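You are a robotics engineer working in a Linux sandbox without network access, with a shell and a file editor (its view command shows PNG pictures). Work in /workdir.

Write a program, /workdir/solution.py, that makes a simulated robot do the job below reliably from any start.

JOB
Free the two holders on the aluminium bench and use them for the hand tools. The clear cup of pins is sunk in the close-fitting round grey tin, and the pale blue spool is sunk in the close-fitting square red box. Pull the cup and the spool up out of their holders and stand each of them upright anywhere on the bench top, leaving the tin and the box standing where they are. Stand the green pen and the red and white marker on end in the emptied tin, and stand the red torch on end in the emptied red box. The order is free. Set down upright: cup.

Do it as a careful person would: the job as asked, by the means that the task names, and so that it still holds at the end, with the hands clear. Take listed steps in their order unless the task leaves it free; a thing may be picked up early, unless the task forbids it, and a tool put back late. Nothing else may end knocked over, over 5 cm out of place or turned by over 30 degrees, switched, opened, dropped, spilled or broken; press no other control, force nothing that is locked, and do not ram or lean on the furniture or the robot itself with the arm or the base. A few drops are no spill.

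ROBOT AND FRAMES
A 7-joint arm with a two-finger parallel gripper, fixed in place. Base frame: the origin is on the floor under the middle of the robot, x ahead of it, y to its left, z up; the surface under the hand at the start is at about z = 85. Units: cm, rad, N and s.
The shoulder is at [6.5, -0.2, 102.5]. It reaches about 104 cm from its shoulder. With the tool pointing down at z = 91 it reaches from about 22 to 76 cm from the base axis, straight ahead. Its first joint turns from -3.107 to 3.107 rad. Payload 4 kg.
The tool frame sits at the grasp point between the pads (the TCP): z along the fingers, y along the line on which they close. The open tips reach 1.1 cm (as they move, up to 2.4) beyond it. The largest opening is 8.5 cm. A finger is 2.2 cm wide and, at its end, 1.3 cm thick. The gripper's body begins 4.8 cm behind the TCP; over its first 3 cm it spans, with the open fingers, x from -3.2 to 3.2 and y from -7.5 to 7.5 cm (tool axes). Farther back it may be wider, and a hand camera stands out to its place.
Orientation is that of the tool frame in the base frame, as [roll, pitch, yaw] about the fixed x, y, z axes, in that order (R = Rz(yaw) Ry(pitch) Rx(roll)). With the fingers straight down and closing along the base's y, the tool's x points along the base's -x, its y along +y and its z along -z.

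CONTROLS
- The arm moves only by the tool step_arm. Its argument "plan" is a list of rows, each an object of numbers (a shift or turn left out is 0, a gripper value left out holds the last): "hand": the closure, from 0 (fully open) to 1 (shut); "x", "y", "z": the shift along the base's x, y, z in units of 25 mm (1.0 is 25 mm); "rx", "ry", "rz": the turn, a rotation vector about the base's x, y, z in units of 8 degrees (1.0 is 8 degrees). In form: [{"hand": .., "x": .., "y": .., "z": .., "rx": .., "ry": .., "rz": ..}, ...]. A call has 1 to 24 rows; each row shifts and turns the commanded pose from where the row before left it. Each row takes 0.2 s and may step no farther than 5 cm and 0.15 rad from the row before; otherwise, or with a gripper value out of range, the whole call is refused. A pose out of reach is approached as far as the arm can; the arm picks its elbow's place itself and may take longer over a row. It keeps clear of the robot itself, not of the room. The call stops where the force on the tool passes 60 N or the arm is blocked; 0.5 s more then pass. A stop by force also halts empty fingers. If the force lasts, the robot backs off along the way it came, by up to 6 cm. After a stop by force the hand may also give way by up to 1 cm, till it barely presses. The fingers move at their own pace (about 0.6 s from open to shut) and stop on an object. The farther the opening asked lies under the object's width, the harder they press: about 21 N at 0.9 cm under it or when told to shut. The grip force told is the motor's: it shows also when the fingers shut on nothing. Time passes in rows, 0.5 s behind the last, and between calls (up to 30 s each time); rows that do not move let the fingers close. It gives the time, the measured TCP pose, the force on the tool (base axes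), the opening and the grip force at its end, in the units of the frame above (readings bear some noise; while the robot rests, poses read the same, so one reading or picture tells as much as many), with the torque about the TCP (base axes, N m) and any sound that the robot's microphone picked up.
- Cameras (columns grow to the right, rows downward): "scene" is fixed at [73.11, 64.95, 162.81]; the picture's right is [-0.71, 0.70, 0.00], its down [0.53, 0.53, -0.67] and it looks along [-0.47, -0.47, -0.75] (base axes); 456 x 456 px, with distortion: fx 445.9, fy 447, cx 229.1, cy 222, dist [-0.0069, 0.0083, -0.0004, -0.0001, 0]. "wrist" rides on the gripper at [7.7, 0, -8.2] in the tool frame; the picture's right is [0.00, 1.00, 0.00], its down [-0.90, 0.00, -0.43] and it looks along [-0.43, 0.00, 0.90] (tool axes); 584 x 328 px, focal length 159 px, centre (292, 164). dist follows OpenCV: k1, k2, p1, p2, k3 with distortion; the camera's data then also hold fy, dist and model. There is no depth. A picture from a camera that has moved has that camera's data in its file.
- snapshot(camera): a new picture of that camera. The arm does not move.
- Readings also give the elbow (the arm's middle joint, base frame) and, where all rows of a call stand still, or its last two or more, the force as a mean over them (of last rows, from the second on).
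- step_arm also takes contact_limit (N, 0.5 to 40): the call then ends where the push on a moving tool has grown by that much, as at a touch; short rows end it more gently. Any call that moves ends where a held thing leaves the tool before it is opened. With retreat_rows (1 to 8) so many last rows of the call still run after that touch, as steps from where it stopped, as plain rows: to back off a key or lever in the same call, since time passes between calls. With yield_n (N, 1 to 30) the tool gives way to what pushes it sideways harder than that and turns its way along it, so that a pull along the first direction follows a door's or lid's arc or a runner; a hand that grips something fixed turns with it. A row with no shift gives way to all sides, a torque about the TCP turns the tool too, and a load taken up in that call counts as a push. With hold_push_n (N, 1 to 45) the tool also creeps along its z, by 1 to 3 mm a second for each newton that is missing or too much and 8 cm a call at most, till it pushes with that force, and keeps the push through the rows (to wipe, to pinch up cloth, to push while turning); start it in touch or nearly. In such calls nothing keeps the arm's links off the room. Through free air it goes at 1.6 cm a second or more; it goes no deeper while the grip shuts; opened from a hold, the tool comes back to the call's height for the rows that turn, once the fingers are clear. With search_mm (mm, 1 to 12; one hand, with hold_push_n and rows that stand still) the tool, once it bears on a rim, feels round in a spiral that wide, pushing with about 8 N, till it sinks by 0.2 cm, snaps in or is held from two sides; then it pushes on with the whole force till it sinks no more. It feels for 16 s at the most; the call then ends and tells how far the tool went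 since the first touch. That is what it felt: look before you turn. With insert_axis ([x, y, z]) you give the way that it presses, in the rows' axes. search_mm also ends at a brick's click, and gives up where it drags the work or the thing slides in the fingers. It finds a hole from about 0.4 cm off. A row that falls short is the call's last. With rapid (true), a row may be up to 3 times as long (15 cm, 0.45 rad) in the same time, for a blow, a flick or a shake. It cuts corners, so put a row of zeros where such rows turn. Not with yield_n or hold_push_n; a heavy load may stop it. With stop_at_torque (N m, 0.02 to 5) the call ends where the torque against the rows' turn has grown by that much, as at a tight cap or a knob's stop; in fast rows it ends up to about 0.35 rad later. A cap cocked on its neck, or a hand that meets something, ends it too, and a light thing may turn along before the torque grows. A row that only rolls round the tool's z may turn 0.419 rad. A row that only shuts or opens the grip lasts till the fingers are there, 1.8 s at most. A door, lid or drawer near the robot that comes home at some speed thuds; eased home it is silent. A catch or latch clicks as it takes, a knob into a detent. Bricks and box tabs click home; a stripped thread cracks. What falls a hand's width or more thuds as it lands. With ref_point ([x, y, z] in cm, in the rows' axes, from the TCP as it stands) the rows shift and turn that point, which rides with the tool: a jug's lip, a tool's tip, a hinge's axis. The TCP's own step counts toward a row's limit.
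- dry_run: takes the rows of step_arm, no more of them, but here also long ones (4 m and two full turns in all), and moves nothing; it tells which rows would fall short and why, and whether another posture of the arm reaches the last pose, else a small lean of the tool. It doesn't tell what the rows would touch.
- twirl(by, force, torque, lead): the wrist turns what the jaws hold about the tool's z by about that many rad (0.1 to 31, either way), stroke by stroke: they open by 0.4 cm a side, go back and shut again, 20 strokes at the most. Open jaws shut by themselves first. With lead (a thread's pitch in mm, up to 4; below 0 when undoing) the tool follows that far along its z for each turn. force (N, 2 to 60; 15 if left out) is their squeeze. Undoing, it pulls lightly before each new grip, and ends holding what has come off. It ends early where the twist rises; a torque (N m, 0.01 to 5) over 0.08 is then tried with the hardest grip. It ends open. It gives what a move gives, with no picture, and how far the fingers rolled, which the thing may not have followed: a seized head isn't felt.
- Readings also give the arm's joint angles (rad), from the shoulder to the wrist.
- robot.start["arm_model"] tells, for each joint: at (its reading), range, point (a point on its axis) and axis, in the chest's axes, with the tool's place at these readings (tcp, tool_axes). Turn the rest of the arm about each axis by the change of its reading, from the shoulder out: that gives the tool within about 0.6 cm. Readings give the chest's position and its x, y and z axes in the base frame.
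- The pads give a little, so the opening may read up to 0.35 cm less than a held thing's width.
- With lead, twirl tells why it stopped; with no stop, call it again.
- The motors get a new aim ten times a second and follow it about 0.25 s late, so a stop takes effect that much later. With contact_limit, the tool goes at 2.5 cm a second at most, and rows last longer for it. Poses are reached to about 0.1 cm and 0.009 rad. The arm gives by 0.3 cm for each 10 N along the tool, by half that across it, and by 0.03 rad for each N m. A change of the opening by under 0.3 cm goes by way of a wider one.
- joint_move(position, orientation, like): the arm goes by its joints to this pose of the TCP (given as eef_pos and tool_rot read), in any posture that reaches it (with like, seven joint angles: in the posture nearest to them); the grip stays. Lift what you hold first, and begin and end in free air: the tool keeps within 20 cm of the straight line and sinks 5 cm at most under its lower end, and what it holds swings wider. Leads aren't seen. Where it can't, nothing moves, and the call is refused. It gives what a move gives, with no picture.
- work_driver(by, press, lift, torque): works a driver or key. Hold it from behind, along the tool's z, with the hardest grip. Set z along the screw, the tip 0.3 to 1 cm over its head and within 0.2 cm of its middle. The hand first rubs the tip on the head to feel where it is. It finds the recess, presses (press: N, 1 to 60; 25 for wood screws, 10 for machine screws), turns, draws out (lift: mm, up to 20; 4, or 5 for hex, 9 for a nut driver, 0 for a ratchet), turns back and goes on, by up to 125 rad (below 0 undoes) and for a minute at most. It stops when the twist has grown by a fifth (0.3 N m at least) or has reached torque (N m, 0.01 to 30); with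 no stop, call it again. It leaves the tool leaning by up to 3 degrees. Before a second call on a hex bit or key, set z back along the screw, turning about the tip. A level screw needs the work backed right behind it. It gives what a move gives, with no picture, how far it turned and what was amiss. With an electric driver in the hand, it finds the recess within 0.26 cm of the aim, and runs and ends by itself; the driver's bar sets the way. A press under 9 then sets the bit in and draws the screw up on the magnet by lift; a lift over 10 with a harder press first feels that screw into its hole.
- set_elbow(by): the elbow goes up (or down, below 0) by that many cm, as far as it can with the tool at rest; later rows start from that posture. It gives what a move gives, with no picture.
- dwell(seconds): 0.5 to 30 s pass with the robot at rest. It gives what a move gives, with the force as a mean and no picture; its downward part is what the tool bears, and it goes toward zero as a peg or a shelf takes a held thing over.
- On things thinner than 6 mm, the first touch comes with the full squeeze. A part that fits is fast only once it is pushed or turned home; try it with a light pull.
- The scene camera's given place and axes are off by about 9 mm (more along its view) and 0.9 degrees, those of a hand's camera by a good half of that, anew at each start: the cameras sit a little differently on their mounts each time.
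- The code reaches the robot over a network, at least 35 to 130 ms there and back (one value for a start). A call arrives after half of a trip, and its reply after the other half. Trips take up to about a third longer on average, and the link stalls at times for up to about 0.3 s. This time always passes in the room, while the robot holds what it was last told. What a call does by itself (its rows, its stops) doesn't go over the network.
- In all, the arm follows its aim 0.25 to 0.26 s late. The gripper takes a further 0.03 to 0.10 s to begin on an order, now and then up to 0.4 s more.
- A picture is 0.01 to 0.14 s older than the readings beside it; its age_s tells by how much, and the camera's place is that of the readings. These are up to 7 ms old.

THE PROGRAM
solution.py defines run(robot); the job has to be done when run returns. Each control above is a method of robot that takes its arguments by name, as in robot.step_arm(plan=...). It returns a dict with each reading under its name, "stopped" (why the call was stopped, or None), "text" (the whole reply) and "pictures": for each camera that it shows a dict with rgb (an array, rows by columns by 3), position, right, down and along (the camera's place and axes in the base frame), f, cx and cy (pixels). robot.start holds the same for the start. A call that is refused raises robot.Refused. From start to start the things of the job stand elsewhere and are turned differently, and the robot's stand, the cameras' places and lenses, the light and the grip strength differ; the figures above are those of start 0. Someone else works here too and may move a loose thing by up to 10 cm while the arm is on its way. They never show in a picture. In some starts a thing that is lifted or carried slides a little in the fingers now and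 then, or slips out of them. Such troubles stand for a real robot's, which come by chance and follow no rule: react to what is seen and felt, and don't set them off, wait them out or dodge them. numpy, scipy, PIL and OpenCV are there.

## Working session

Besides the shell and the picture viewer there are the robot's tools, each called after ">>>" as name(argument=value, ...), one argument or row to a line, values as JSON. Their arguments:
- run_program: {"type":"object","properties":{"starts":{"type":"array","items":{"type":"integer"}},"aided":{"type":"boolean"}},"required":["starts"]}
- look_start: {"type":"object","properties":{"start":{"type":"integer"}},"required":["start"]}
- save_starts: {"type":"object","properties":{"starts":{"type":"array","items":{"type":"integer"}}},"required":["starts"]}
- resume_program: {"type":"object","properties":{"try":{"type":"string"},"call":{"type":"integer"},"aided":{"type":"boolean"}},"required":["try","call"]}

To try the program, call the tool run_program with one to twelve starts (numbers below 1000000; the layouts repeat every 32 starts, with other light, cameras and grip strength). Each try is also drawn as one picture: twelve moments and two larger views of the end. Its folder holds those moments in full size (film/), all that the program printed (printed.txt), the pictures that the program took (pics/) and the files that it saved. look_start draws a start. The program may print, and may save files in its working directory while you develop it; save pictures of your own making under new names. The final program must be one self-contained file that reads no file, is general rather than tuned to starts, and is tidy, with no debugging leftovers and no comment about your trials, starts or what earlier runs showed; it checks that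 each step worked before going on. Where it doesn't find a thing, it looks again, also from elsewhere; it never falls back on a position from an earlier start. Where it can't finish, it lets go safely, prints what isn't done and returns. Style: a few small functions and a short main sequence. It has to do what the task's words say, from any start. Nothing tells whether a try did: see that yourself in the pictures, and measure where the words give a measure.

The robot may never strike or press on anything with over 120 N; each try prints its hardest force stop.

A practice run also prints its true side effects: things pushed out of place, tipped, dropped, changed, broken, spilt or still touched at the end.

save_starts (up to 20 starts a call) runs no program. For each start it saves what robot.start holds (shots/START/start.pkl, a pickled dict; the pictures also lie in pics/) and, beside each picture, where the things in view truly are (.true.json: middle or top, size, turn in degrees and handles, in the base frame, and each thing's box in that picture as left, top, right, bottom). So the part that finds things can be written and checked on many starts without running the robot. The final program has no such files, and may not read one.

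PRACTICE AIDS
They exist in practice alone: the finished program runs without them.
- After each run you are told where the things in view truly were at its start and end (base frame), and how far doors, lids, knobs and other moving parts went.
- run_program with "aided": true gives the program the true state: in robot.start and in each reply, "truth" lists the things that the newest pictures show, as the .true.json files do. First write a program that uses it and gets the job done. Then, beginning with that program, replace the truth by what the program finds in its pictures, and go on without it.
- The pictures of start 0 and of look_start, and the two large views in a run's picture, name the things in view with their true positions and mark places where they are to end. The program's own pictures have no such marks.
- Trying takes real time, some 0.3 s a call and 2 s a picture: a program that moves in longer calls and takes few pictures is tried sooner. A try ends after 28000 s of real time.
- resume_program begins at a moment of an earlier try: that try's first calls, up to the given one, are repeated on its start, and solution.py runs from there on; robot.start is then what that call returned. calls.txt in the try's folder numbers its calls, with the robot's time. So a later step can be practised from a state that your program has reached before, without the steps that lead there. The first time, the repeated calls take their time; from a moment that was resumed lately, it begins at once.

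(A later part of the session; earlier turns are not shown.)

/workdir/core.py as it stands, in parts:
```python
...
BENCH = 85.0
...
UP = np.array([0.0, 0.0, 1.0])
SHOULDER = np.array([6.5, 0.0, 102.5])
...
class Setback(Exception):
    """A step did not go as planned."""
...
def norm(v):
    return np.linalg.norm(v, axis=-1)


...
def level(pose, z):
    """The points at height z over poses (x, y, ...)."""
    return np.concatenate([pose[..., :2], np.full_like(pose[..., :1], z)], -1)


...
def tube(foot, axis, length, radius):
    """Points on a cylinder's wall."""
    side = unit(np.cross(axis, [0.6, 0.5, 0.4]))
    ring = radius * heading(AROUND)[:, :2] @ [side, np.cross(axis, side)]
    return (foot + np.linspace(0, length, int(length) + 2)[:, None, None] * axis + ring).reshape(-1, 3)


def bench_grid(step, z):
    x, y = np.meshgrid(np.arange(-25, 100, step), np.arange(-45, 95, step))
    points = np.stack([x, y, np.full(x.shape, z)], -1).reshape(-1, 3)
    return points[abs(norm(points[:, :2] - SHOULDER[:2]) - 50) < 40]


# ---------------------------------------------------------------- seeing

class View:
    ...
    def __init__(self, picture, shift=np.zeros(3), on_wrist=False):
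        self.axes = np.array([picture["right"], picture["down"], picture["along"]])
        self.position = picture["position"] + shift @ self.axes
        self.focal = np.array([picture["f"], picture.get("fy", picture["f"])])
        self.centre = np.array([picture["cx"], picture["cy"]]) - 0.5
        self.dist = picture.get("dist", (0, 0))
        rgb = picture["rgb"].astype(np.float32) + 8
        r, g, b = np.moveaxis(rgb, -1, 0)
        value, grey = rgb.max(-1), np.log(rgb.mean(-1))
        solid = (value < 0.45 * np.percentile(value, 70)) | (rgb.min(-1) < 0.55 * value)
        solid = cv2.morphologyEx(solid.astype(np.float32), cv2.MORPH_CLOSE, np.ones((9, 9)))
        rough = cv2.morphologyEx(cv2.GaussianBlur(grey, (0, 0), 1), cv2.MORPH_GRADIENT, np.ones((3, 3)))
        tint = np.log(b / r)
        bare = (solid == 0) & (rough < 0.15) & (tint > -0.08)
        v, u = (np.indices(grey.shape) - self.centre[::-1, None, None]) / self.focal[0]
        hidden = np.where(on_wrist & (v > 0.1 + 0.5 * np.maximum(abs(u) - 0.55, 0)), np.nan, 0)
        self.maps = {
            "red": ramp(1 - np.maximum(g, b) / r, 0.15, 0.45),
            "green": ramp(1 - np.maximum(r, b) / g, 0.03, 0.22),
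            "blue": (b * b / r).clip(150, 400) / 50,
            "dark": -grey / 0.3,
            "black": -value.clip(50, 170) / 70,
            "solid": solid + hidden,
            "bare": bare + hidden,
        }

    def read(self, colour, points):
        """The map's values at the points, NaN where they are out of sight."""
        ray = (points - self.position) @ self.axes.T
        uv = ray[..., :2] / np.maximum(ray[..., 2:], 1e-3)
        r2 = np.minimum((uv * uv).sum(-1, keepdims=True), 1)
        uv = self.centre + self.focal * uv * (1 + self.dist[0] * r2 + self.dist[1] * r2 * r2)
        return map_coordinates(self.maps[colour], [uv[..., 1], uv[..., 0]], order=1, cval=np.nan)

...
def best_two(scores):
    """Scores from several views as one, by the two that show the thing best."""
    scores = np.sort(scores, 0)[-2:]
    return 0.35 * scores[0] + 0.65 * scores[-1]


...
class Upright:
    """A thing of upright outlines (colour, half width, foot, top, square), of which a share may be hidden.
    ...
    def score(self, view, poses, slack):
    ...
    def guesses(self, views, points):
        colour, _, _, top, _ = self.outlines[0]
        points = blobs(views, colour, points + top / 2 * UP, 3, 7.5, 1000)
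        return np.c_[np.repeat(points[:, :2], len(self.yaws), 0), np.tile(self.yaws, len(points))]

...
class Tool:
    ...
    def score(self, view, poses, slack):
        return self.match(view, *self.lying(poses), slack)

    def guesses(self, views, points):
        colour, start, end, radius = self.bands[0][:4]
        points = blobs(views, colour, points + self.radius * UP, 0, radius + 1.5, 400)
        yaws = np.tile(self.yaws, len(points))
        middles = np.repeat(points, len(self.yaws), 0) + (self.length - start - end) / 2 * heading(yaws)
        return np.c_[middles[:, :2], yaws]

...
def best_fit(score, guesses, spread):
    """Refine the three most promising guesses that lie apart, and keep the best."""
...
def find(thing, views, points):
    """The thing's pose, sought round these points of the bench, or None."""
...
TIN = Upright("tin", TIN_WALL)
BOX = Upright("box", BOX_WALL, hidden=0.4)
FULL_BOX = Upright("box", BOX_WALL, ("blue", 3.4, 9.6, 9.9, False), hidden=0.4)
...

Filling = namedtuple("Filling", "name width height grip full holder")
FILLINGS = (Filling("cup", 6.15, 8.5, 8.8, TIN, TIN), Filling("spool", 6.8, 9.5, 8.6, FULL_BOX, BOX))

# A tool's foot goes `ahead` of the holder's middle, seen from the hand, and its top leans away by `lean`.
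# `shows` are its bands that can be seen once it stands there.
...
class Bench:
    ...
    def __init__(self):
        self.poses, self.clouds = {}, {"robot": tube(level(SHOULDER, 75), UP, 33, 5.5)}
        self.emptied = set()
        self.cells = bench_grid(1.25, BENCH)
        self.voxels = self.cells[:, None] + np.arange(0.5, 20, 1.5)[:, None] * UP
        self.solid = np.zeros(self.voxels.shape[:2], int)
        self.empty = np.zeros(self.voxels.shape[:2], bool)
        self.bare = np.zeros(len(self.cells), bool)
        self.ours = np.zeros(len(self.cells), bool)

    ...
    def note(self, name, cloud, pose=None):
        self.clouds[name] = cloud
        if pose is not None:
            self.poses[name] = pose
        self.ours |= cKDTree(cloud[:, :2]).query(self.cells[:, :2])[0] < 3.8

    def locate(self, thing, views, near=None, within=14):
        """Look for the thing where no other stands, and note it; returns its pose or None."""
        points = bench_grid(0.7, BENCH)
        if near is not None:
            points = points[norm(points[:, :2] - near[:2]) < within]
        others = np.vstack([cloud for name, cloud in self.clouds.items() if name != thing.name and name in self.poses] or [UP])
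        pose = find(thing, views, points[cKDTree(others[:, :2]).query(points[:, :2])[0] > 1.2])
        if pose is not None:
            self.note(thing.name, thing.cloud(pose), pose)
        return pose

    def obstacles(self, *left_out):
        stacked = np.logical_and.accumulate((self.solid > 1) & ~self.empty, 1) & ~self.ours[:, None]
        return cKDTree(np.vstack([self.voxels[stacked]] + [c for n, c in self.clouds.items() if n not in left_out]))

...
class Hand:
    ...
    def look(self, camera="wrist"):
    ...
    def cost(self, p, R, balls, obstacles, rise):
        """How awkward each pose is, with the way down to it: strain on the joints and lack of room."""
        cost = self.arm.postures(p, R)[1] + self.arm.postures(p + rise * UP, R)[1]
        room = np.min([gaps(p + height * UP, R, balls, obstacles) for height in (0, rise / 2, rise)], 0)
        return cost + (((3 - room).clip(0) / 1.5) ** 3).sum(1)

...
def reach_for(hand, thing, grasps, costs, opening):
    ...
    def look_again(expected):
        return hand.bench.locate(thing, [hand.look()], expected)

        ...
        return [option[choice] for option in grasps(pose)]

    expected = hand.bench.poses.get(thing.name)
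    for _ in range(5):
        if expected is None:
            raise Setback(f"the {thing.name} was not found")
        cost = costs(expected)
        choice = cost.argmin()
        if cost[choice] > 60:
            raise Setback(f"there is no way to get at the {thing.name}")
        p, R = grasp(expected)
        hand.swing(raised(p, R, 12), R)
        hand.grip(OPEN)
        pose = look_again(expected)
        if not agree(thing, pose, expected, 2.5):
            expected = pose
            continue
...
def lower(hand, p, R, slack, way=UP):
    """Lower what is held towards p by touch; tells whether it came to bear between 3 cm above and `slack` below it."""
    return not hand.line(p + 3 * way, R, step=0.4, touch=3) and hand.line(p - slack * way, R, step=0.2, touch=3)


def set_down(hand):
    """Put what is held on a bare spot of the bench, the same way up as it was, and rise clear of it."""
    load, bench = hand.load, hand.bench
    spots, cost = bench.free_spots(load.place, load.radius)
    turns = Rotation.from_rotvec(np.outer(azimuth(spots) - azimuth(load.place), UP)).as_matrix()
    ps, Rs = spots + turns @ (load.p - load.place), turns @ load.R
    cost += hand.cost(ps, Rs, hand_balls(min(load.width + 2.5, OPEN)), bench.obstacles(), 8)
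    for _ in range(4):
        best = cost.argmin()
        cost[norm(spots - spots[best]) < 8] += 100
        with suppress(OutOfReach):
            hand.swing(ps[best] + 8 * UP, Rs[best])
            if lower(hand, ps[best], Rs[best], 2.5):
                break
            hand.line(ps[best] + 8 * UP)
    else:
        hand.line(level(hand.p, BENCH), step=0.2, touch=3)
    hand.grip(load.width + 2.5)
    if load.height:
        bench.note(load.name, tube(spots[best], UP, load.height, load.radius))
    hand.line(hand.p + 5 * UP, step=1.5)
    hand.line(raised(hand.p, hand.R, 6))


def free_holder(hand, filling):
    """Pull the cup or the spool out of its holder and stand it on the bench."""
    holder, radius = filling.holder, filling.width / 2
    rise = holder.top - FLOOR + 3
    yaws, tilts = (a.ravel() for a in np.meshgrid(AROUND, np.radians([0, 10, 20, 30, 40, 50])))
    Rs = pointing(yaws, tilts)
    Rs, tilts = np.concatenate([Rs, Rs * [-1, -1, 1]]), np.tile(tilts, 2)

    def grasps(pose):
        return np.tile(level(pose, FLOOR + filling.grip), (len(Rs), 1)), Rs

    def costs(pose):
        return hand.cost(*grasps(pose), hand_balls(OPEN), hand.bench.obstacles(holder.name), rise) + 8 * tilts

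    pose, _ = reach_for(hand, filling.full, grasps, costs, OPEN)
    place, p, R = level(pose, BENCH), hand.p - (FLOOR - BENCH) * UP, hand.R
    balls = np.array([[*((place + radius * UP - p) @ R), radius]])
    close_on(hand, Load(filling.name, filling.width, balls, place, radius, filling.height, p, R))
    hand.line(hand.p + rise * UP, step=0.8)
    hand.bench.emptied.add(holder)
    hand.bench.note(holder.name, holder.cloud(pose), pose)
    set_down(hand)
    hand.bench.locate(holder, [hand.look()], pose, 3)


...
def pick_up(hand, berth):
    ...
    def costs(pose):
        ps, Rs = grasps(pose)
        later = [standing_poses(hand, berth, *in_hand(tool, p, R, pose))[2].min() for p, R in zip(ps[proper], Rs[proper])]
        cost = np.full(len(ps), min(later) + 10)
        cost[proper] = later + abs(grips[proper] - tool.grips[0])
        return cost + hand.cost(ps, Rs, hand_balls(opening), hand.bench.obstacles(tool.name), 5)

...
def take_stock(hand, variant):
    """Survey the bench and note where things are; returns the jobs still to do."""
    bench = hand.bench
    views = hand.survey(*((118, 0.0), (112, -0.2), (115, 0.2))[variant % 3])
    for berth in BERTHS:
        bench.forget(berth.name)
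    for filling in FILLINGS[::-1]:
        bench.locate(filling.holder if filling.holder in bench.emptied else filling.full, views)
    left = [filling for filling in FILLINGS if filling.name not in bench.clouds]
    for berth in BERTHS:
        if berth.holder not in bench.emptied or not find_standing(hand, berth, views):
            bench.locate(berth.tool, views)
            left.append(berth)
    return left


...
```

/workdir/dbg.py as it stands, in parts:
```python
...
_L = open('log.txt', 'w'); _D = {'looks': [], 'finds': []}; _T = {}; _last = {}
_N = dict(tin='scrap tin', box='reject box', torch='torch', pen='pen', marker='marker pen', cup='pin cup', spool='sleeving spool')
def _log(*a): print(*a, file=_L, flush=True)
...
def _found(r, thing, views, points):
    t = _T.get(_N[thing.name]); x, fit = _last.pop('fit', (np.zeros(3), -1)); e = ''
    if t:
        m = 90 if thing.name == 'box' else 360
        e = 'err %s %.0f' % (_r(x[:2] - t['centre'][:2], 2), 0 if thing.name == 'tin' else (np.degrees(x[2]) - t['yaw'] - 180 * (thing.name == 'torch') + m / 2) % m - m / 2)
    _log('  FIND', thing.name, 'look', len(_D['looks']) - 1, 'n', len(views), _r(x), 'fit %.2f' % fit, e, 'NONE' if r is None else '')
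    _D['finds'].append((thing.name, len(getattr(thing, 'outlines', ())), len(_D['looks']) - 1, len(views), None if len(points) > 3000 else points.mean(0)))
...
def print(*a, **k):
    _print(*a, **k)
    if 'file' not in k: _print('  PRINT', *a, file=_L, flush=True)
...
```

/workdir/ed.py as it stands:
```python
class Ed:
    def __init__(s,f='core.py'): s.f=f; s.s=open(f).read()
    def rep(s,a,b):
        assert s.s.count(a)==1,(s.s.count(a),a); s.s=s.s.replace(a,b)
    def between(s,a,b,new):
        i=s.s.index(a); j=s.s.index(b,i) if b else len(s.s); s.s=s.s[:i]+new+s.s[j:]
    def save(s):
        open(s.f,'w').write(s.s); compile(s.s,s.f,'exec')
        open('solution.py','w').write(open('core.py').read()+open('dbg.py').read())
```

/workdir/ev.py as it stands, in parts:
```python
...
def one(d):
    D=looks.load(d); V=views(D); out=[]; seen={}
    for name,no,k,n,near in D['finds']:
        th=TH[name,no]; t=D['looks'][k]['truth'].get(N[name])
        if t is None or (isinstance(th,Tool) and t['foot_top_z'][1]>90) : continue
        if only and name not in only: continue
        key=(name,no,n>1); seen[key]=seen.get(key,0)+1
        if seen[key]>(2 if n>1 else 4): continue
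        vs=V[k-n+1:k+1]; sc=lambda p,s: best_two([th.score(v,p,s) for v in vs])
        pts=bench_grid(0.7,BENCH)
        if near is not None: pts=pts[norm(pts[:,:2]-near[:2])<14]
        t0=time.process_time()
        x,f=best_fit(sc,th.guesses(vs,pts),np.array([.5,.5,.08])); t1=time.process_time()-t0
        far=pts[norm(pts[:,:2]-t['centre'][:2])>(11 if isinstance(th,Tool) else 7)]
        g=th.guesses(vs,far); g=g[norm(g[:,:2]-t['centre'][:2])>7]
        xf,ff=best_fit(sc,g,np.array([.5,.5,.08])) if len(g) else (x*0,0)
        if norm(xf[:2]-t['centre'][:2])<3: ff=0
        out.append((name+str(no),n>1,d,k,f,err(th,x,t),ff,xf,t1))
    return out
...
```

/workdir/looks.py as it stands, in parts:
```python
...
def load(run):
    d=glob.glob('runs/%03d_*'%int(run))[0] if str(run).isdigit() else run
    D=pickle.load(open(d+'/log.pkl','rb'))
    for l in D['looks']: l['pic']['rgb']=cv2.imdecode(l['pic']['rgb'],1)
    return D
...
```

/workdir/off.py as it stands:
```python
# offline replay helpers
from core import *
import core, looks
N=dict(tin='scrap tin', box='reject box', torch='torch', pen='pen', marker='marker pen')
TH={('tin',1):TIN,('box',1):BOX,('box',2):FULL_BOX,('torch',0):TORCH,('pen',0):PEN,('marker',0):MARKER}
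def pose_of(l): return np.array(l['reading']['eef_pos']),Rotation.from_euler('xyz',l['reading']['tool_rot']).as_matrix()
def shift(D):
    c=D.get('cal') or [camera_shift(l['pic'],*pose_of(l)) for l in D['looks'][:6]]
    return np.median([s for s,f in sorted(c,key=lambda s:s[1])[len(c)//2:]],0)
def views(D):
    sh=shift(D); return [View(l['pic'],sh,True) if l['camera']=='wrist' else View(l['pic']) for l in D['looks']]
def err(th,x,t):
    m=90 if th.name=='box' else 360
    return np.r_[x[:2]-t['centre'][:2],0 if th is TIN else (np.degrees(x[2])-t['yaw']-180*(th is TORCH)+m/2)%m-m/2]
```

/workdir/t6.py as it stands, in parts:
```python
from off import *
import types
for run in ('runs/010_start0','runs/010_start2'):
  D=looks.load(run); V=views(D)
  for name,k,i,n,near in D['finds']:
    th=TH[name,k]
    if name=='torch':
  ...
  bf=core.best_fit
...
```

View /workdir/pics/z.png

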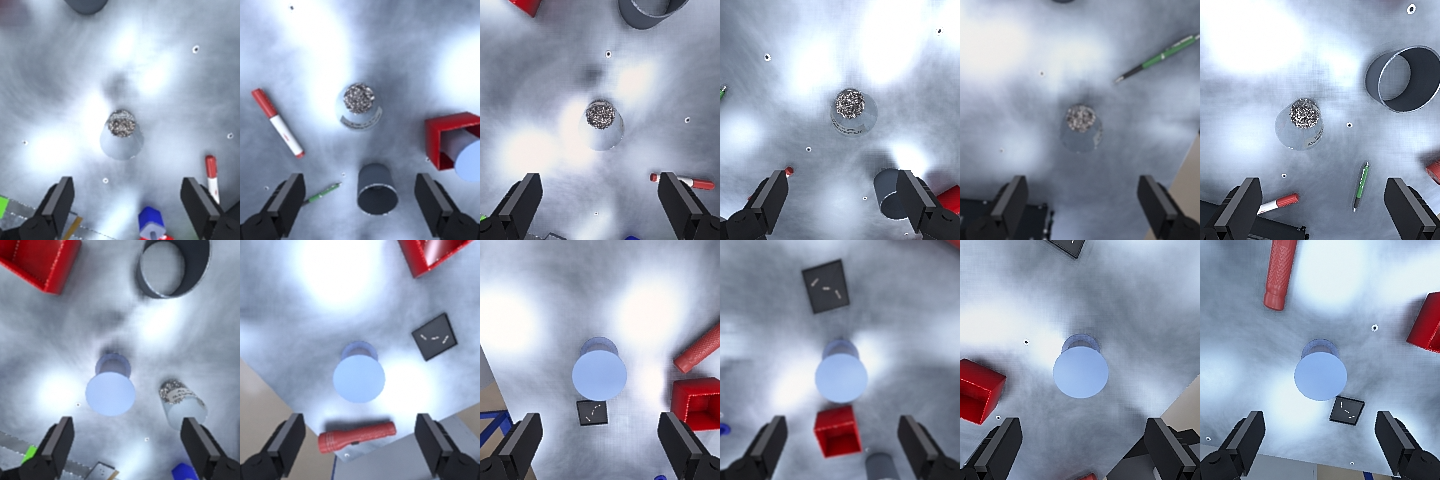

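```bash
cd /workdir && cat > t5.py <<'EOF'
from off import *
import re
data=[]
for s in (4,5,6,9,28,18,3,12):
    d='runs/013_start%d'%s; D=looks.load(d); V=views(D); L=open(d+'/log.txt').read()
    for nm,key in(('cup','pin cup'),('spool','sleeving spool')):
        m=re.search(r'look (\d+) n 1 .*\n  TRUTH '+nm,L)
        if m: k=int(m[1]); data.append((nm,V[k],np.array(D['looks'][k]['truth'][key]['centre']),V[-3:]))
for nm,ths in(('cup',[Upright('c',('dark',r,0,t,False)) for r in(2.2,2.5) for t in (2,3,4)]),('spool',[Upright('s',('blue',3.4,9.2,9.5,False))])):
  for th in ths:
    o=[]
    for n,v,c,vs in data:
        if n!=nm: continue
        pts=bench_grid(.7,BENCH); pts=pts[norm(pts[:,:2]-c[:2])<3]; r=[]
        for vv in([v],vs):
            x,f=best_fit(lambda p,s:best_two([th.score(u,p,s) for u in vv]),th.guesses(vv,pts),np.array([.5,.5,.08])); r.append('%.2f/%.1f'%(f,norm(x[:2]-c[:2])))
        o.append(' '.join(r))
    print(th.outlines[0][1:4],' | '.join(o))
EOF
python t5.py
```

```text
(2.2, 0, 2) 0.52/0.7 0.64/0.4 | 0.60/0.6 0.87/0.3 | 0.74/0.3 0.65/1.1 | 0.28/3.1 0.30/3.2 | 0.73/0.7 0.65/1.3 | 0.70/0.5 0.77/0.6 | 0.61/1.6 0.44/2.2 | 0.34/1.8 0.53/0.6
(2.2, 0, 3) 0.68/0.5 0.67/0.6 | 0.58/0.5 0.79/0.7 | 0.88/0.4 0.61/0.9 | 0.27/2.2 0.27/2.1 | 0.78/0.7 0.69/0.7 | 0.70/0.2 0.76/0.7 | 0.61/1.9 0.40/1.3 | 0.34/1.1 0.52/0.7
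(2.2, 0, 4) 0.61/1.0 0.63/0.8 | 0.55/0.4 0.63/1.0 | 0.78/0.6 0.58/0.6 | 0.34/2.0 0.25/2.6 | 0.60/0.7 0.54/1.2 | 0.76/0.5 0.60/0.8 | 0.49/1.4 0.40/2.0 | 0.35/0.7 0.47/0.6
(2.5, 0, 2) 0.73/0.5 0.77/0.4 | 0.54/0.1 0.84/0.4 | 0.89/0.2 0.70/0.4 | 0.31/1.7 0.31/1.0 | 0.59/0.1 0.85/0.1 | 0.71/0.2 0.77/0.5 | 0.50/1.1 0.41/1.1 | 0.42/0.7 0.57/0.5
(2.5, 0, 3) 0.59/0.9 0.52/0.4 | 0.51/0.4 0.58/0.8 | 0.75/0.7 0.63/0.6 | 0.30/2.0 0.29/2.2 | 0.53/0.5 0.66/0.7 | 0.55/0.4 0.59/0.7 | 0.49/1.5 0.38/1.7 | 0.40/0.7 0.50/0.5
(2.5, 0, 4) 0.46/1.3 0.52/0.5 | 0.45/0.7 0.56/0.5 | 0.56/1.0 0.53/0.5 | 0.27/2.4 0.26/2.4 | 0.42/1.4 0.58/0.1 | 0.47/0.8 0.59/0.2 | 0.45/1.3 0.41/1.6 | 0.37/0.9 0.45/0.2
(3.4, 9.2, 9.5) 0.93/0.1 0.99/0.3 | 0.95/0.1 1.00/0.3 | 1.00/0.2 0.94/0.5 | 0.85/0.1 0.65/0.7 | 0.99/0.1 1.00/0.1 | 0.97/0.3 0.98/0.3
```

```bash
cd /workdir && python - <<'EOF'
s=open('t5.py').read()
s=s.replace("for nm,ths in","""for (n,v,c,vs) in data:
    for u in [v]+vs: pass
for nm,ths in""")
s=s.replace("V=views(D);","""V=views(D)
    for u,l in zip(V,D['looks']):
        r,g,b=np.moveaxis(l['pic']['rgb'].astype(np.float32)+8,-1,0); u.maps['a']=-np.log(b*b/r)/.25; u.maps['b']=-cv2.GaussianBlur(np.log(b*b/r),(0,0),1.)/.2;u.maps['c']=-cv2.GaussianBlur(np.log(b*b*b/r/r),(0,0),.8)/.2
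   """)
s=s.replace("[Upright('c',('dark',r,0,t,False)) for r in(2.2,2.5) for t in (2,3,4)]","[Upright('c',(m,r,0,t,False)) for m in 'abc' for r,t in((2.4,2.2),(2.35,2.7))]").replace("[1:4]","[:4]")
open('t6.py','w').write(s)
EOF
python t6.py
```

```text
('a', 2.4, 0, 2.2) 0.94/0.4 0.87/0.5 | 0.79/0.1 0.81/0.3 | 0.99/0.3 0.86/0.7 | 0.60/0.5 0.48/1.1 | 0.90/0.5 0.87/0.1 | 0.90/0.3 0.82/0.5 | 0.81/0.5 0.59/0.7 | 0.71/0.5 0.80/0.3
('a', 2.35, 0, 2.7) 0.90/0.5 0.81/0.5 | 0.78/0.1 0.67/0.4 | 0.97/0.4 0.84/0.6 | 0.59/0.7 0.40/1.4 | 0.90/0.6 0.80/0.5 | 0.88/0.4 0.81/0.5 | 0.78/0.6 0.58/1.0 | 0.71/0.5 0.71/0.4
('b', 2.4, 0, 2.2) 0.95/0.4 0.88/0.4 | 0.82/0.2 0.87/0.4 | 1.00/0.2 0.89/0.6 | 0.61/0.4 0.51/1.2 | 1.00/0.5 0.92/0.1 | 0.98/0.3 0.86/0.5 | 0.85/0.4 0.63/1.0 | 0.75/0.5 0.85/0.4
('b', 2.35, 0, 2.7) 0.95/0.5 0.86/0.5 | 0.82/0.2 0.78/0.4 | 1.00/0.3 0.90/0.6 | 0.60/0.5 0.44/1.4 | 0.99/0.6 0.89/0.4 | 0.98/0.4 0.85/0.5 | 0.85/0.7 0.61/1.0 | 0.75/0.5 0.78/0.5
('c', 2.4, 0, 2.2) 0.99/0.4 0.93/0.5 | 0.92/0.2 0.79/1.4 | 1.00/0.2 0.93/0.6 | 0.86/0.4 0.60/1.1 | 1.00/0.4 0.91/0.1 | 1.00/0.3 0.86/0.5 | 0.96/0.5 0.75/0.7 | 0.93/0.5 0.93/0.2
('c', 2.35, 0, 2.7) 0.98/0.5 0.89/0.3 | 0.92/0.2 0.71/1.4 | 1.00/0.3 0.95/0.5 | 0.87/0.4 0.55/1.5 | 1.00/0.5 0.86/0.4 | 1.00/0.3 0.84/0.5 | 0.96/0.5 0.73/1.0 | 0.92/0.5 0.82/0.4
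('blue', 3.4, 9.2, 9.5) 0.93/0.1 0.99/0.3 | 0.95/0.1 1.00/0.3 | 1.00/0.2 0.94/0.5 | 0.85/0.1 0.65/0.7 | 0.99/0.1 1.00/0.1 | 0.97/0.3 0.98/0.3
```

```bash
cd /workdir && python - <<'EOF'
from ed import Ed
e=Ed()
e.rep('''            "dark": -grey / 0.3,
''','''            "dull": -np.log(b * b / r) / 0.2,
            "dark": -grey / 0.3,
''')
e.between('Filling = namedtuple','# A tool\'s foot goes','''# A filling is gripped `grip` above its foot. It looks like `full` in its holder and like `alone` on the bench.
Filling = namedtuple("Filling", "name width height grip holder full alone")
FILLINGS = (Filling("cup", 6.15, 8.5, 8.8, TIN, TIN, Upright("pins", ("dull", 2.4, 0, 2.2, False))),
            Filling("spool", 6.8, 9.5, 8.6, BOX, FULL_BOX, Upright("flange", ("blue", 3.4, 9.2, 9.5, False))))

''')
e.rep('''    def obstacles(self, *left_out):''','''    def shows(self, filling, views):
        """Whether the cup or spool is seen upright where it was set down."""
        if filling.name in self.poses and filling.name not in self.upright:
            if find(filling.alone, views, around(self.poses[filling.name], 2)) is not None:
                self.upright.add(filling.name)
        return filling.name in self.upright

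    def obstacles(self, *left_out):''')
e.rep('self.emptied = set()','self.emptied, self.upright = set(), set()')
e.rep('''        points = bench_grid(0.7, BENCH)
        if near is not None:
            points = points[norm(points[:, :2] - near[:2]) < within]
        others = np.vstack([cloud for name, cloud in self.clouds.items() if name != thing.name and name in self.poses] or [UP])
''','''        points = around(near, within)
        others = np.vstack([cloud for name, cloud in self.clouds.items() if name != thing.name])
''')
e.rep('def locate(self, thing, views, near=None, within=14):','def locate(self, thing, views, near=SHOULDER, within=90):')
e.between('def bench_grid','# ---------------------------------------------------------------- seeing','''def around(middle, radius, step=0.7):
    """A grid of points on the bench's plane."""
    x, y = np.meshgrid(np.arange(-radius, radius, step), np.arange(-radius, radius, step))
    offsets = np.stack([x, y, 0 * x], -1)[np.hypot(x, y) < radius]
    points = level(middle, BENCH) + offsets
    return points[(points[:, 0] > -25) & (points[:, 1] > -45)]


''')
e.rep('bench_grid(1.25, BENCH)','around(SHOULDER, 90, 1.25)')
e.rep('[hand.look()], expected)','[hand.look()], expected, 14)')
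e.rep('''            if lower(hand, ps[best], Rs[best], 2.5):
                break
''','''            if lower(hand, ps[best], Rs[best], 2.5):
                if load.height:
                    bench.note(load.name, tube(spots[best], UP, load.height, load.radius), spots[best])
                break
''')
e.rep('''    if load.height:
        bench.note(load.name, tube(spots[best], UP, load.height, load.radius))
''','')
e.rep('''    hand.bench.locate(holder, [hand.look()], pose, 3)
''','''    views = [hand.look()]
    hand.bench.locate(holder, views, pose, 3)
    if not hand.bench.shows(filling, views):
        raise Setback("it was not seen upright on the bench")
''')
e.rep('if filling.name not in bench.clouds]','if not bench.shows(filling, views)]')
e.rep('''        cost = np.full(len(ps), min(later) + 10)
        cost[proper] = later + abs(''','''        cost = np.full(len(ps), 10.0)
        cost[proper] = later - min(later) + abs(''')
e.rep('cost[choice] > 60','cost[choice] > 45')
e.save()
d=Ed('dbg.py')
d.rep("cup='pin cup',","cup='pin cup', pins='pin cup', flange='sleeving spool',")
d.rep("0 if thing.name == 'tin' else","0 if thing.name in ('tin', 'pins', 'flange') else")
d.save()
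EOF
sed -i 's/bench_grid(0.7,BENCH)/around(SHOULDER,90)/' ev.py; python -c "import core"
```

```text
(no output)
```

>>> run_program(
  starts=[3,7,8,9,12,22,23,2,13,14,29,31],
  aided=true,
)

```text
start 3: the program ran to its end; ended at 520 s after 245 calls; force stops 0; side effects: sleeve spool tipped; picture: runs/014_start3/film.png
truly, at the start (base frame, cm): pin cup middle [36.8, 41.0, 89.7], turned -45.0 degrees; sleeving spool middle [52.3, 35.4, 90.1], turned -45.0 degrees; marker pen middle [21.2, 37.5, 85.9], turned -159.0 degrees; scrap tin middle [36.8, 41.0, 88.5], turned -45.0 degrees; pen middle [3.5, 49.6, 85.5], turned 62.0 degrees; torch middle [36.6, 20.0, 87.2], turned 79.0 degrees; reject box middle [52.3, 35.4, 87.9], turned -45.0 degrees; hopper lid middle [16.8, 75.2, 99.0], turned to -0.0 degrees (shut 0.0, open 112.0); backlight button middle [5.4, 73.8, 88.4], slid to -0.0 (shut 0.0, open 0.4)
truly, at the end (base frame, cm): pin cup middle [22.8, 55.1, 89.3], turned -28.0 degrees; aluminium bench top top [47.0, 44.0, 85.0], turned -45.0 degrees; sleeving spool middle [64.5, 9.4, 88.4], turned -152.0 degrees; marker pen middle [37.5, 40.8, 92.1], turned 37.0 degrees; scrap tin middle [37.7, 40.6, 88.5], turned -47.0 degrees; pen middle [40.3, 39.2, 92.4], turned -31.0 degrees; torch middle [53.4, 35.2, 93.6], turned 115.0 degrees; reject box middle [52.3, 35.4, 87.9], turned -45.0 degrees; hopper lid middle [16.8, 75.2, 99.0], turned to -0.0 degrees (shut 0.0, open 112.0); turning post middle [47.6, 79.1, 89.3], turned -45.0 degrees
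truly, parts that move: hopper lid turns from 0 (shut) to 112 (open) degrees: -0 at the start, -0 to -0 on the way, -0 at the end; backlight button slides from 0 (shut) to 4 (open) mm: -0 at the start, -0 to -0 on the way, -0 at the end; shake button slides from 0 (shut) to 4 (open) mm: -0 at the start, -0 to -0 on the way, -0 at the end; feed button slides from 0 (shut) to 4 (open) mm: -0 at the start, -0 to -0 on the way, -0 at the end
spool: it slipped out of the fingers
pen: it slipped out of the fingers
pen: it did not reach the bottom of the tin
marker: it slipped out of the fingers
Not put in place: spool.

start 7: the program ran to its end; ended at 543 s after 255 calls; force stops 0; side effects: none; picture: runs/014_start7/film.png
truly, at the start (base frame, cm): pin cup middle [42.4, 35.4, 89.7], turned -45.0 degrees; aluminium bench top top [50.5, 40.5, 85.0], turned -45.0 degrees; sleeving spool middle [58.0, 29.7, 90.1], turned -45.0 degrees; marker pen middle [47.8, 55.5, 85.9], turned -177.0 degrees; scrap tin middle [42.4, 35.4, 88.5], turned -45.0 degrees; pen middle [29.3, 44.4, 85.5], turned -97.0 degrees; torch middle [31.0, 14.9, 87.2], turned 13.0 degrees; reject box middle [58.0, 29.7, 87.9], turned -45.0 degrees
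truly, at the end (base frame, cm): pin cup middle [54.5, 14.8, 89.3], turned -71.0 degrees; aluminium bench top top [50.5, 40.5, 85.0], turned -45.0 degrees; sleeving spool middle [64.3, 6.4, 89.7], turned -59.0 degrees; marker pen middle [42.3, 35.4, 92.1], turned -31.0 degrees; scrap tin middle [43.1, 35.0, 88.5], turned -46.0 degrees; pen middle [45.8, 33.6, 92.4], turned -30.0 degrees; torch middle [58.1, 29.8, 93.6], turned 19.0 degrees; reject box middle [57.9, 29.7, 87.9], turned -45.0 degrees; pressed parts dish middle [76.0, 5.3, 85.4], turned -45.0 degrees
truly, parts that move: hopper lid turns from 0 (shut) to 112 (open) degrees: -0 at the start, -0 to -0 on the way, -0 at the end; backlight button slides from 0 (shut) to 4 (open) mm: -0 at the start, -0 to -0 on the way, -0 at the end; shake button slides from 0 (shut) to 4 (open) mm: -0 at the start, -0 to -0 on the way, -0 at the end; feed button slides from 0 (shut) to 4 (open) mm: -0 at the start, -0 to -0 on the way, -0 at the end
spool: it slipped out of the fingers
pen: it slipped out of the fingers
pen: it slipped out of the fingers
pen: it slipped out of the fingers
Done.

start 8: the program ran to its end; ended at 306 s after 157 calls; force stops 0; side effects: none; picture: runs/014_start8/film.png
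truly, at the start (base frame, cm): pin cup middle [52.4, 38.3, 89.7], turned -45.0 degrees; aluminium bench top top [47.0, 44.0, 85.0], turned -45.0 degrees; sleeving spool middle [67.9, 32.6, 90.1], turned -45.0 degrees; marker pen middle [25.7, 37.0, 85.9], turned -138.0 degrees; scrap tin middle [52.4, 38.3, 88.5], turned -45.0 degrees; pen middle [16.5, 52.7, 85.5], turned -135.0 degrees; torch middle [61.9, 16.4, 87.2], turned 20.0 degrees; reject box middle [67.9, 32.6, 87.9], turned -45.0 degrees
truly, at the end (base frame, cm): pin cup middle [38.3, 52.4, 89.3], turned -26.0 degrees; aluminium bench top top [47.0, 44.0, 85.0], turned -45.0 degrees; sleeving spool middle [58.0, 50.0, 89.7], turned -29.0 degrees; marker pen middle [51.4, 38.9, 92.1], turned -15.0 degrees; scrap tin middle [53.2, 38.9, 88.5], turned -41.0 degrees; pen middle [55.7, 40.6, 92.4], turned 32.0 degrees; torch middle [68.2, 32.6, 93.6], turned 99.0 degrees; reject box middle [67.9, 32.6, 87.9], turned -45.0 degrees; pressed parts dish middle [72.5, 8.9, 85.4], turned -45.0 degrees
truly, parts that move: hopper lid turns from 0 (shut) to 112 (open) degrees: -0 at the start, -0 to -0 on the way, -0 at the end; backlight button slides from 0 (shut) to 4 (open) mm: -0 at the start, -0 to -0 on the way, -0 at the end; shake button slides from 0 (shut) to 4 (open) mm: -0 at the start, -0 to -0 on the way, -0 at the end; feed button slides from 0 (shut) to 4 (open) mm: -0 at the start, -0 to -0 on the way, -0 at the end
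Done.

start 9: the program ran to its end; ended at 677 s after 346 calls; force stops 0; side effects: none; picture: runs/014_start9/film.png
truly, at the start (base frame, cm): pin cup middle [42.4, 35.4, 89.7], turned -45.0 degrees; aluminium bench top top [47.0, 44.0, 85.0], turned -45.0 degrees; sleeving spool middle [58.0, 29.7, 90.1], turned -45.0 degrees; marker pen middle [44.9, 60.6, 85.9], turned 120.0 degrees; scrap tin middle [42.4, 35.4, 88.5], turned -45.0 degrees; pen middle [25.7, 30.5, 85.5], turned 82.0 degrees; torch middle [62.7, -5.1, 87.2], turned 8.0 degrees; reject box middle [58.0, 29.7, 87.9], turned -45.0 degrees; pressed parts dish middle [72.5, 8.9, 85.4], turned -45.0 degrees
truly, at the end (base frame, cm): pin cup middle [25.3, 52.2, 89.3], turned -19.0 degrees; aluminium bench top top [47.0, 44.0, 85.0], turned -45.0 degrees; sleeving spool middle [62.2, 13.2, 89.7], turned -68.0 degrees; marker pen middle [42.3, 36.4, 92.2], turned -74.0 degrees; scrap tin middle [42.1, 35.8, 88.5], turned -45.0 degrees; pen middle [41.1, 34.4, 90.7], turned -142.0 degrees; torch middle [58.4, 29.5, 93.6], turned 50.0 degrees; reject box middle [57.9, 29.7, 87.9], turned -45.0 degrees; hopper lid middle [16.8, 75.2, 99.0], turned to -0.0 degrees (shut 0.0, open 112.0); backlight button middle [5.4, 73.8, 88.4], slid to -0.0 (shut 0.0, open 0.4); shake button middle [3.1, 76.1, 88.4], slid to -0.0 (shut 0.0, open 0.4); feed button middle [0.8, 78.4, 88.4], slid to -0.0 (shut 0.0, open 0.4)
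truly, parts that move: hopper lid turns from 0 (shut) to 112 (open) degrees: -0 at the start, -0 to -0 on the way, -0 at the end; backlight button slides from 0 (shut) to 4 (open) mm: -0 at the start, -0 to -0 on the way, -0 at the end; shake button slides from 0 (shut) to 4 (open) mm: -0 at the start, -0 to -0 on the way, -0 at the end; feed button slides from 0 (shut) to 4 (open) mm: -0 at the start, -0 to -0 on the way, -0 at the end; start enable button slides from 0 (shut) to 4 (open) mm: -0 at the start, -0 to -0 on the way, -0 at the end
marker: it lies too close to something and is moved clear first
marker: it lies too close to something and is moved clear first
marker: it lies too close to something and is moved clear first
marker: it lies too close to something and is moved clear first
marker: it lies too close to something and is moved clear first
marker: it lies too close to something and is moved clear first
Done.

start 12: the program ran to its end; ended at 284 s after 145 calls; force stops 0; side effects: none; picture: runs/014_start12/film.png
truly, at the start (base frame, cm): pin cup middle [59.0, 25.9, 89.7], turned -45.0 degrees; aluminium bench top top [54.1, 44.0, 85.0], turned -45.0 degrees; sleeving spool middle [74.5, 20.3, 90.1], turned -45.0 degrees; marker pen middle [32.3, 42.9, 85.9], turned 61.0 degrees; scrap tin middle [59.0, 25.9, 88.5], turned -45.0 degrees; pen middle [42.1, 20.9, 85.5], turned -67.0 degrees; torch middle [71.9, -4.0, 87.2], turned 141.0 degrees; reject box middle [74.5, 20.3, 87.9], turned -45.0 degrees
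truly, at the end (base frame, cm): pin cup middle [50.4, 40.6, 89.3], turned -29.0 degrees; aluminium bench top top [54.1, 44.0, 85.0], turned -45.0 degrees; sleeving spool middle [68.3, 43.5, 89.7], turned -26.0 degrees; marker pen middle [58.8, 24.9, 92.1], turned 96.0 degrees; scrap tin middle [59.4, 26.2, 88.5], turned -45.0 degrees; pen middle [61.9, 27.8, 92.4], turned 32.0 degrees; torch middle [74.8, 20.2, 93.6], turned 39.0 degrees; reject box middle [74.5, 20.3, 87.9], turned -45.0 degrees; hopper lid middle [23.9, 75.2, 99.0], turned to -0.0 degrees (shut 0.0, open 112.0); backlight button middle [12.5, 73.8, 88.4], slid to -0.0 (shut 0.0, open 0.4); shake button middle [10.2, 76.1, 88.4], slid to -0.0 (shut 0.0, open 0.4); feed button middle [7.8, 78.4, 88.4], slid to -0.0 (shut 0.0, open 0.4)
truly, parts that move: hopper lid turns from 0 (shut) to 112 (open) degrees: -0 at the start, -0 to -0 on the way, -0 at the end; backlight button slides from 0 (shut) to 4 (open) mm: -0 at the start, -0 to -0 on the way, -0 at the end; shake button slides from 0 (shut) to 4 (open) mm: -0 at the start, -0 to -0 on the way, -0 at the end; feed button slides from 0 (shut) to 4 (open) mm: -0 at the start, -0 to -0 on the way, -0 at the end
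Done.

start 22: the program ran to its end; ended at 268 s after 145 calls; force stops 0; side effects: none; picture: runs/014_start22/film.png
truly, at the start (base frame, cm): pin cup middle [36.4, 41.4, 89.7], turned -45.0 degrees; aluminium bench top top [50.5, 40.5, 85.0], turned -45.0 degrees; sleeving spool middle [52.0, 35.7, 90.1], turned -45.0 degrees; marker pen middle [19.6, 56.9, 85.9], turned -104.0 degrees; scrap tin middle [36.4, 41.4, 88.5], turned -45.0 degrees; pen middle [25.6, 50.1, 85.5], turned -118.0 degrees; torch middle [59.7, 7.1, 87.2], turned -55.0 degrees; reject box middle [52.0, 35.7, 87.9], turned -45.0 degrees
truly, at the end (base frame, cm): pin cup middle [13.0, 35.1, 89.3], turned -20.0 degrees; aluminium bench top top [50.5, 40.5, 85.0], turned -45.0 degrees; sleeving spool middle [66.1, 21.2, 89.7], turned -63.0 degrees; marker pen middle [34.7, 41.1, 92.1], turned -10.0 degrees; scrap tin middle [36.7, 41.1, 88.5], turned -44.0 degrees; pen middle [38.9, 39.0, 92.4], turned -18.0 degrees; torch middle [52.2, 35.3, 93.6], turned 129.0 degrees; reject box middle [51.9, 35.6, 87.9], turned -45.0 degrees; pressed parts dish middle [76.0, 5.3, 85.4], turned -45.0 degrees
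truly, parts that move: hopper lid turns from 0 (shut) to 112 (open) degrees: -0 at the start, -0 to -0 on the way, -0 at the end; shake button slides from 0 (shut) to 4 (open) mm: -0 at the start, -0 to -0 on the way, -0 at the end; feed button slides from 0 (shut) to 4 (open) mm: -0 at the start, -0 to -0 on the way, -0 at the end; backlight button slides from 0 (shut) to 4 (open) mm: -0 at the start, -0 to -0 on the way, -0 at the end
marker: it was not seen standing in the tin
Done.

start 23: the program ran to its end; ended at 322 s after 161 calls; force stops 0; side effects: none; picture: runs/014_start23/film.png
truly, at the start (base frame, cm): pin cup middle [55.5, 48.5, 89.7], turned -45.0 degrees; aluminium bench top top [47.0, 51.1, 85.0], turned -45.0 degrees; sleeving spool middle [71.0, 42.8, 90.1], turned -45.0 degrees; marker pen middle [38.2, 62.2, 85.9], turned -92.0 degrees; scrap tin middle [55.5, 48.5, 88.5], turned -45.0 degrees; pen middle [37.0, 37.8, 85.5], turned 66.0 degrees; torch middle [56.1, 23.2, 87.2], turned -172.0 degrees; reject box middle [71.0, 42.8, 87.9], turned -45.0 degrees
truly, at the end (base frame, cm): pin cup middle [31.4, 48.5, 89.3], turned -32.0 degrees; aluminium bench top top [47.0, 51.1, 85.0], turned -45.0 degrees; sleeving spool middle [81.2, 25.4, 89.7], turned -60.0 degrees; marker pen middle [54.4, 48.1, 92.1], turned 50.0 degrees; scrap tin middle [56.1, 48.9, 88.5], turned -42.0 degrees; pen middle [58.7, 50.5, 92.4], turned 24.0 degrees; torch middle [71.4, 42.8, 93.6], turned 40.0 degrees; reject box middle [71.0, 42.8, 87.9], turned -45.0 degrees
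torch: the torch was not found
Done.

start 2: the program ran to its end; ended at 1065 s after 587 calls; force stops 0; side effects: none; picture: runs/014_start2/film.png
truly, at the start (base frame, cm): pin cup middle [33.7, 37.1, 89.7], turned -45.0 degrees; aluminium bench top top [40.0, 44.0, 85.0], turned -45.0 degrees; sleeving spool middle [49.2, 31.4, 90.1], turned -45.0 degrees; marker pen middle [42.0, 61.0, 85.9], turned 47.0 degrees; scrap tin middle [33.7, 37.1, 88.5], turned -45.0 degrees; pen middle [2.1, 46.3, 85.5], turned 43.0 degrees; torch middle [26.4, 19.4, 87.2], turned 113.0 degrees; reject box middle [49.2, 31.4, 87.9], turned -45.0 degrees
truly, at the end (base frame, cm): pin cup middle [21.7, 49.1, 89.3], turned -26.0 degrees; aluminium bench top top [40.0, 44.0, 85.0], turned -45.0 degrees; sleeving spool middle [54.5, 12.1, 89.7], turned -71.0 degrees; marker pen middle [32.4, 37.1, 92.1], turned 1.0 degrees; scrap tin middle [33.7, 37.1, 88.5], turned -45.0 degrees; pen middle [2.1, 46.3, 85.5], turned 43.0 degrees; torch middle [49.5, 31.1, 93.6], turned 129.0 degrees; reject box middle [49.2, 31.4, 87.9], turned -45.0 degrees; pressed parts dish middle [65.4, 8.8, 85.4], turned -45.0 degrees
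truly, parts that move: hopper lid turns from 0 (shut) to 112 (open) degrees: -0 at the start, -0 to -0 on the way, -0 at the end; backlight button slides from 0 (shut) to 4 (open) mm: -0 at the start, -0 to -0 on the way, -0 at the end; shake button slides from 0 (shut) to 4 (open) mm: -0 at the start, -0 to -0 on the way, -0 at the end; feed button slides from 0 (shut) to 4 (open) mm: -0 at the start, -0 to -0 on the way, -0 at the end
torch: it slipped out of the fingers
pen: the pen could not be reached
pen: the pen could not be reached
pen: the pen could not be reached
pen: the pen could not be reached
marker: it lies too close to something and is moved clear first
marker: it lies too close to something and is moved clear first
pen: the pen could not be reached
pen: the pen could not be reached
pen: the pen could not be reached
pen: the pen could not be reached
Not put in place: pen.

start 13: the program ran to its end; ended at 655 s after 306 calls; force stops 0; side effects: torch on the floor; torch was dropped, not set down; picture: runs/014_start13/film.png
truly, at the start (base frame, cm): pin cup middle [51.6, 26.2, 89.7], turned -45.0 degrees; aluminium bench top top [47.0, 44.0, 85.0], turned -45.0 degrees; sleeving spool middle [67.2, 20.5, 90.1], turned -45.0 degrees; marker pen middle [38.0, 59.6, 85.9], turned 75.0 degrees; scrap tin middle [51.6, 26.2, 88.5], turned -45.0 degrees; pen middle [30.5, 19.7, 85.5], turned -39.0 degrees; torch middle [61.7, -11.7, 87.2], turned 150.0 degrees; reject box middle [67.2, 20.5, 87.9], turned -45.0 degrees
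truly, at the end (base frame, cm): pin cup middle [34.3, 36.2, 89.3], turned -23.0 degrees; aluminium bench top top [47.0, 44.0, 85.0], turned -45.0 degrees; sleeving spool middle [62.7, 4.1, 89.7], turned -60.0 degrees; marker pen middle [51.1, 25.8, 92.1], turned 90.0 degrees; scrap tin middle [51.1, 26.7, 88.5], turned -47.0 degrees; pen middle [49.8, 29.4, 92.4], turned 120.0 degrees; reject box middle [67.2, 20.5, 87.9], turned -45.0 degrees; pressed parts dish middle [72.5, 8.8, 85.4], turned -45.0 degrees
truly, parts that move: hopper lid turns from 0 (shut) to 112 (open) degrees: -0 at the start, -0 to -0 on the way, -0 at the end; backlight button slides from 0 (shut) to 4 (open) mm: -0 at the start, -0 to -0 on the way, -0 at the end; shake button slides from 0 (shut) to 4 (open) mm: -0 at the start, -0 to -0 on the way, -0 at the end; feed button slides from 0 (shut) to 4 (open) mm: -0 at the start, -0 to -0 on the way, -0 at the end
torch: it did not reach the bottom of the box
torch: the torch was not found
torch: the torch was not found
torch: the torch was not found
pen: it slipped out of the fingers
marker: it lies too close to something and is moved clear first
torch: the torch was not found
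torch: the torch was not found
torch: the torch was not found
torch: the torch was not found
Not put in place: torch.

start 14: the program ran to its end; ended at 350 s after 174 calls; force stops 0; side effects: none; picture: runs/014_start14/film.png
truly, at the start (base frame, cm): pin cup middle [39.3, 25.2, 89.7], turned -45.0 degrees; aluminium bench top top [43.5, 40.5, 85.0], turned -45.0 degrees; sleeving spool middle [54.9, 19.5, 90.1], turned -45.0 degrees; marker pen middle [26.7, 19.7, 85.9], turned 19.0 degrees; scrap tin middle [39.3, 25.2, 88.5], turned -45.0 degrees; pen middle [16.9, 34.4, 85.5], turned 10.0 degrees; torch middle [56.4, 0.5, 87.2], turned 126.0 degrees; reject box middle [54.9, 19.5, 87.9], turned -45.0 degrees; hopper lid middle [13.3, 71.7, 99.0], turned to -0.0 degrees (shut 0.0, open 112.0); backlight button middle [1.9, 70.2, 88.4], slid to -0.0 (shut 0.0, open 0.4)
truly, at the end (base frame, cm): pin cup middle [39.3, 45.1, 89.3], turned -28.0 degrees; aluminium bench top top [43.5, 40.5, 85.0], turned -45.0 degrees; sleeving spool middle [49.6, 38.8, 89.7], turned -25.0 degrees; marker pen middle [38.3, 26.1, 92.1], turned -40.0 degrees; scrap tin middle [39.4, 25.1, 88.5], turned -46.0 degrees; pen middle [41.1, 22.7, 92.4], turned -58.0 degrees; torch middle [55.0, 18.7, 93.6], turned 114.0 degrees; reject box middle [54.9, 19.5, 87.9], turned -45.0 degrees; pressed parts dish middle [68.9, 5.3, 85.4], turned -45.0 degrees
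truly, parts that move: hopper lid turns from 0 (shut) to 112 (open) degrees: -0 at the start, -0 to -0 on the way, -0 at the end; backlight button slides from 0 (shut) to 4 (open) mm: -0 at the start, -0 to -0 on the way, -0 at the end; shake button slides from 0 (shut) to 4 (open) mm: -0 at the start, -0 to -0 on the way, -0 at the end; feed button slides from 0 (shut) to 4 (open) mm: -0 at the start, -0 to -0 on the way, -0 at the end
marker: the fingers did not close on it
Done.

start 29: the program ran to its end; ended at 676 s after 355 calls; force stops 0; side effects: none; picture: runs/014_start29/film.png
truly, at the start (base frame, cm): pin cup middle [45.0, 30.9, 89.7], turned -45.0 degrees; aluminium bench top top [50.5, 47.5, 85.0], turned -45.0 degrees; sleeving spool middle [60.6, 25.3, 90.1], turned -45.0 degrees; marker pen middle [55.8, 51.1, 85.9], turned 12.0 degrees; scrap tin middle [45.0, 30.9, 88.5], turned -45.0 degrees; pen middle [25.8, 28.1, 85.5], turned 40.0 degrees; torch middle [53.3, 2.0, 87.2], turned -155.0 degrees; reject box middle [60.6, 25.3, 87.9], turned -45.0 degrees
truly, at the end (base frame, cm): pin cup middle [33.1, 51.6, 89.3], turned -21.0 degrees; aluminium bench top top [50.5, 47.5, 85.0], turned -45.0 degrees; sleeving spool middle [52.1, 16.8, 89.7], turned -50.0 degrees; marker pen middle [52.6, 56.4, 85.9], turned 16.0 degrees; scrap tin middle [44.8, 31.2, 88.5], turned -45.0 degrees; pen middle [43.6, 33.9, 92.4], turned 116.0 degrees; torch middle [60.8, 25.2, 93.6], turned -32.0 degrees; reject box middle [60.6, 25.3, 87.9], turned -45.0 degrees; pressed parts dish middle [76.0, 12.4, 85.4], turned -45.0 degrees
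truly, parts that move: hopper lid turns from 0 (shut) to 112 (open) degrees: -0 at the start, -0 to -0 on the way, -0 at the end; backlight button slides from 0 (shut) to 4 (open) mm: -0 at the start, -0 to -0 on the way, -0 at the end; feed button slides from 0 (shut) to 4 (open) mm: -0 at the start, -0 to -0 on the way, -0 at the end
marker: it lies too close to something and is moved clear first
marker: it lies too close to something and is moved clear first
marker: it lies too close to something and is moved clear first
marker: it lies too close to something and is moved clear first
marker: it lies too close to something and is moved clear first
marker: it lies too close to something and is moved clear first
marker: it lies too close to something and is moved clear first
marker: it lies too close to something and is moved clear first
Not put in place: marker.

start 31: the program ran to its end; ended at 319 s after 155 calls; force stops 0; side effects: none; picture: runs/014_start31/film.png
truly, at the start (base frame, cm): pin cup middle [38.7, 24.6, 89.7], turned -45.0 degrees; aluminium bench top top [43.5, 40.5, 85.0], turned -45.0 degrees; sleeving spool middle [54.2, 18.9, 90.1], turned -45.0 degrees; marker pen middle [10.2, 36.1, 85.9], turned 58.0 degrees; scrap tin middle [38.7, 24.6, 88.5], turned -45.0 degrees; pen middle [20.6, 20.7, 85.5], turned 33.0 degrees; torch middle [38.2, 11.6, 87.2], turned 34.0 degrees; reject box middle [54.2, 18.9, 87.9], turned -45.0 degrees; pressed parts dish middle [68.9, 5.3, 85.4], turned -45.0 degrees; light curtain test rod middle [75.4, 33.7, 89.6], turned -45.0 degrees
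truly, at the end (base frame, cm): pin cup middle [33.4, 43.8, 89.3], turned -23.0 degrees; aluminium bench top top [43.5, 40.5, 85.0], turned -45.0 degrees; sleeving spool middle [59.4, -0.5, 89.7], turned -67.0 degrees; marker pen middle [38.9, 23.2, 92.1], turned 109.0 degrees; scrap tin middle [38.5, 24.9, 88.5], turned -45.0 degrees; pen middle [37.2, 27.6, 92.4], turned 109.0 degrees; torch middle [53.8, 19.1, 93.6], turned 84.0 degrees; reject box middle [54.2, 18.9, 87.9], turned -45.0 degrees; hopper lid middle [13.3, 71.7, 99.0], turned to -0.0 degrees (shut 0.0, open 112.0); backlight button middle [1.9, 70.2, 88.4], slid to -0.0 (shut 0.0, open 0.4); shake button middle [-0.5, 72.5, 88.4], slid to -0.0 (shut 0.0, open 0.4); feed button middle [-2.8, 74.9, 88.4], slid to -0.0 (shut 0.0, open 0.4)
truly, parts that move: hopper lid turns from 0 (shut) to 112 (open) degrees: -0 at the start, -0 to -0 on the way, -0 at the end; shake button slides from 0 (shut) to 4 (open) mm: -0 at the start, -0 to -0 on the way, -0 at the end; backlight button slides from 0 (shut) to 4 (open) mm: -0 at the start, -0 to -0 on the way, -0 at the end; feed button slides from 0 (shut) to 4 (open) mm: -0 at the start, -0 to -0 on the way, -0 at the end
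Done.
```

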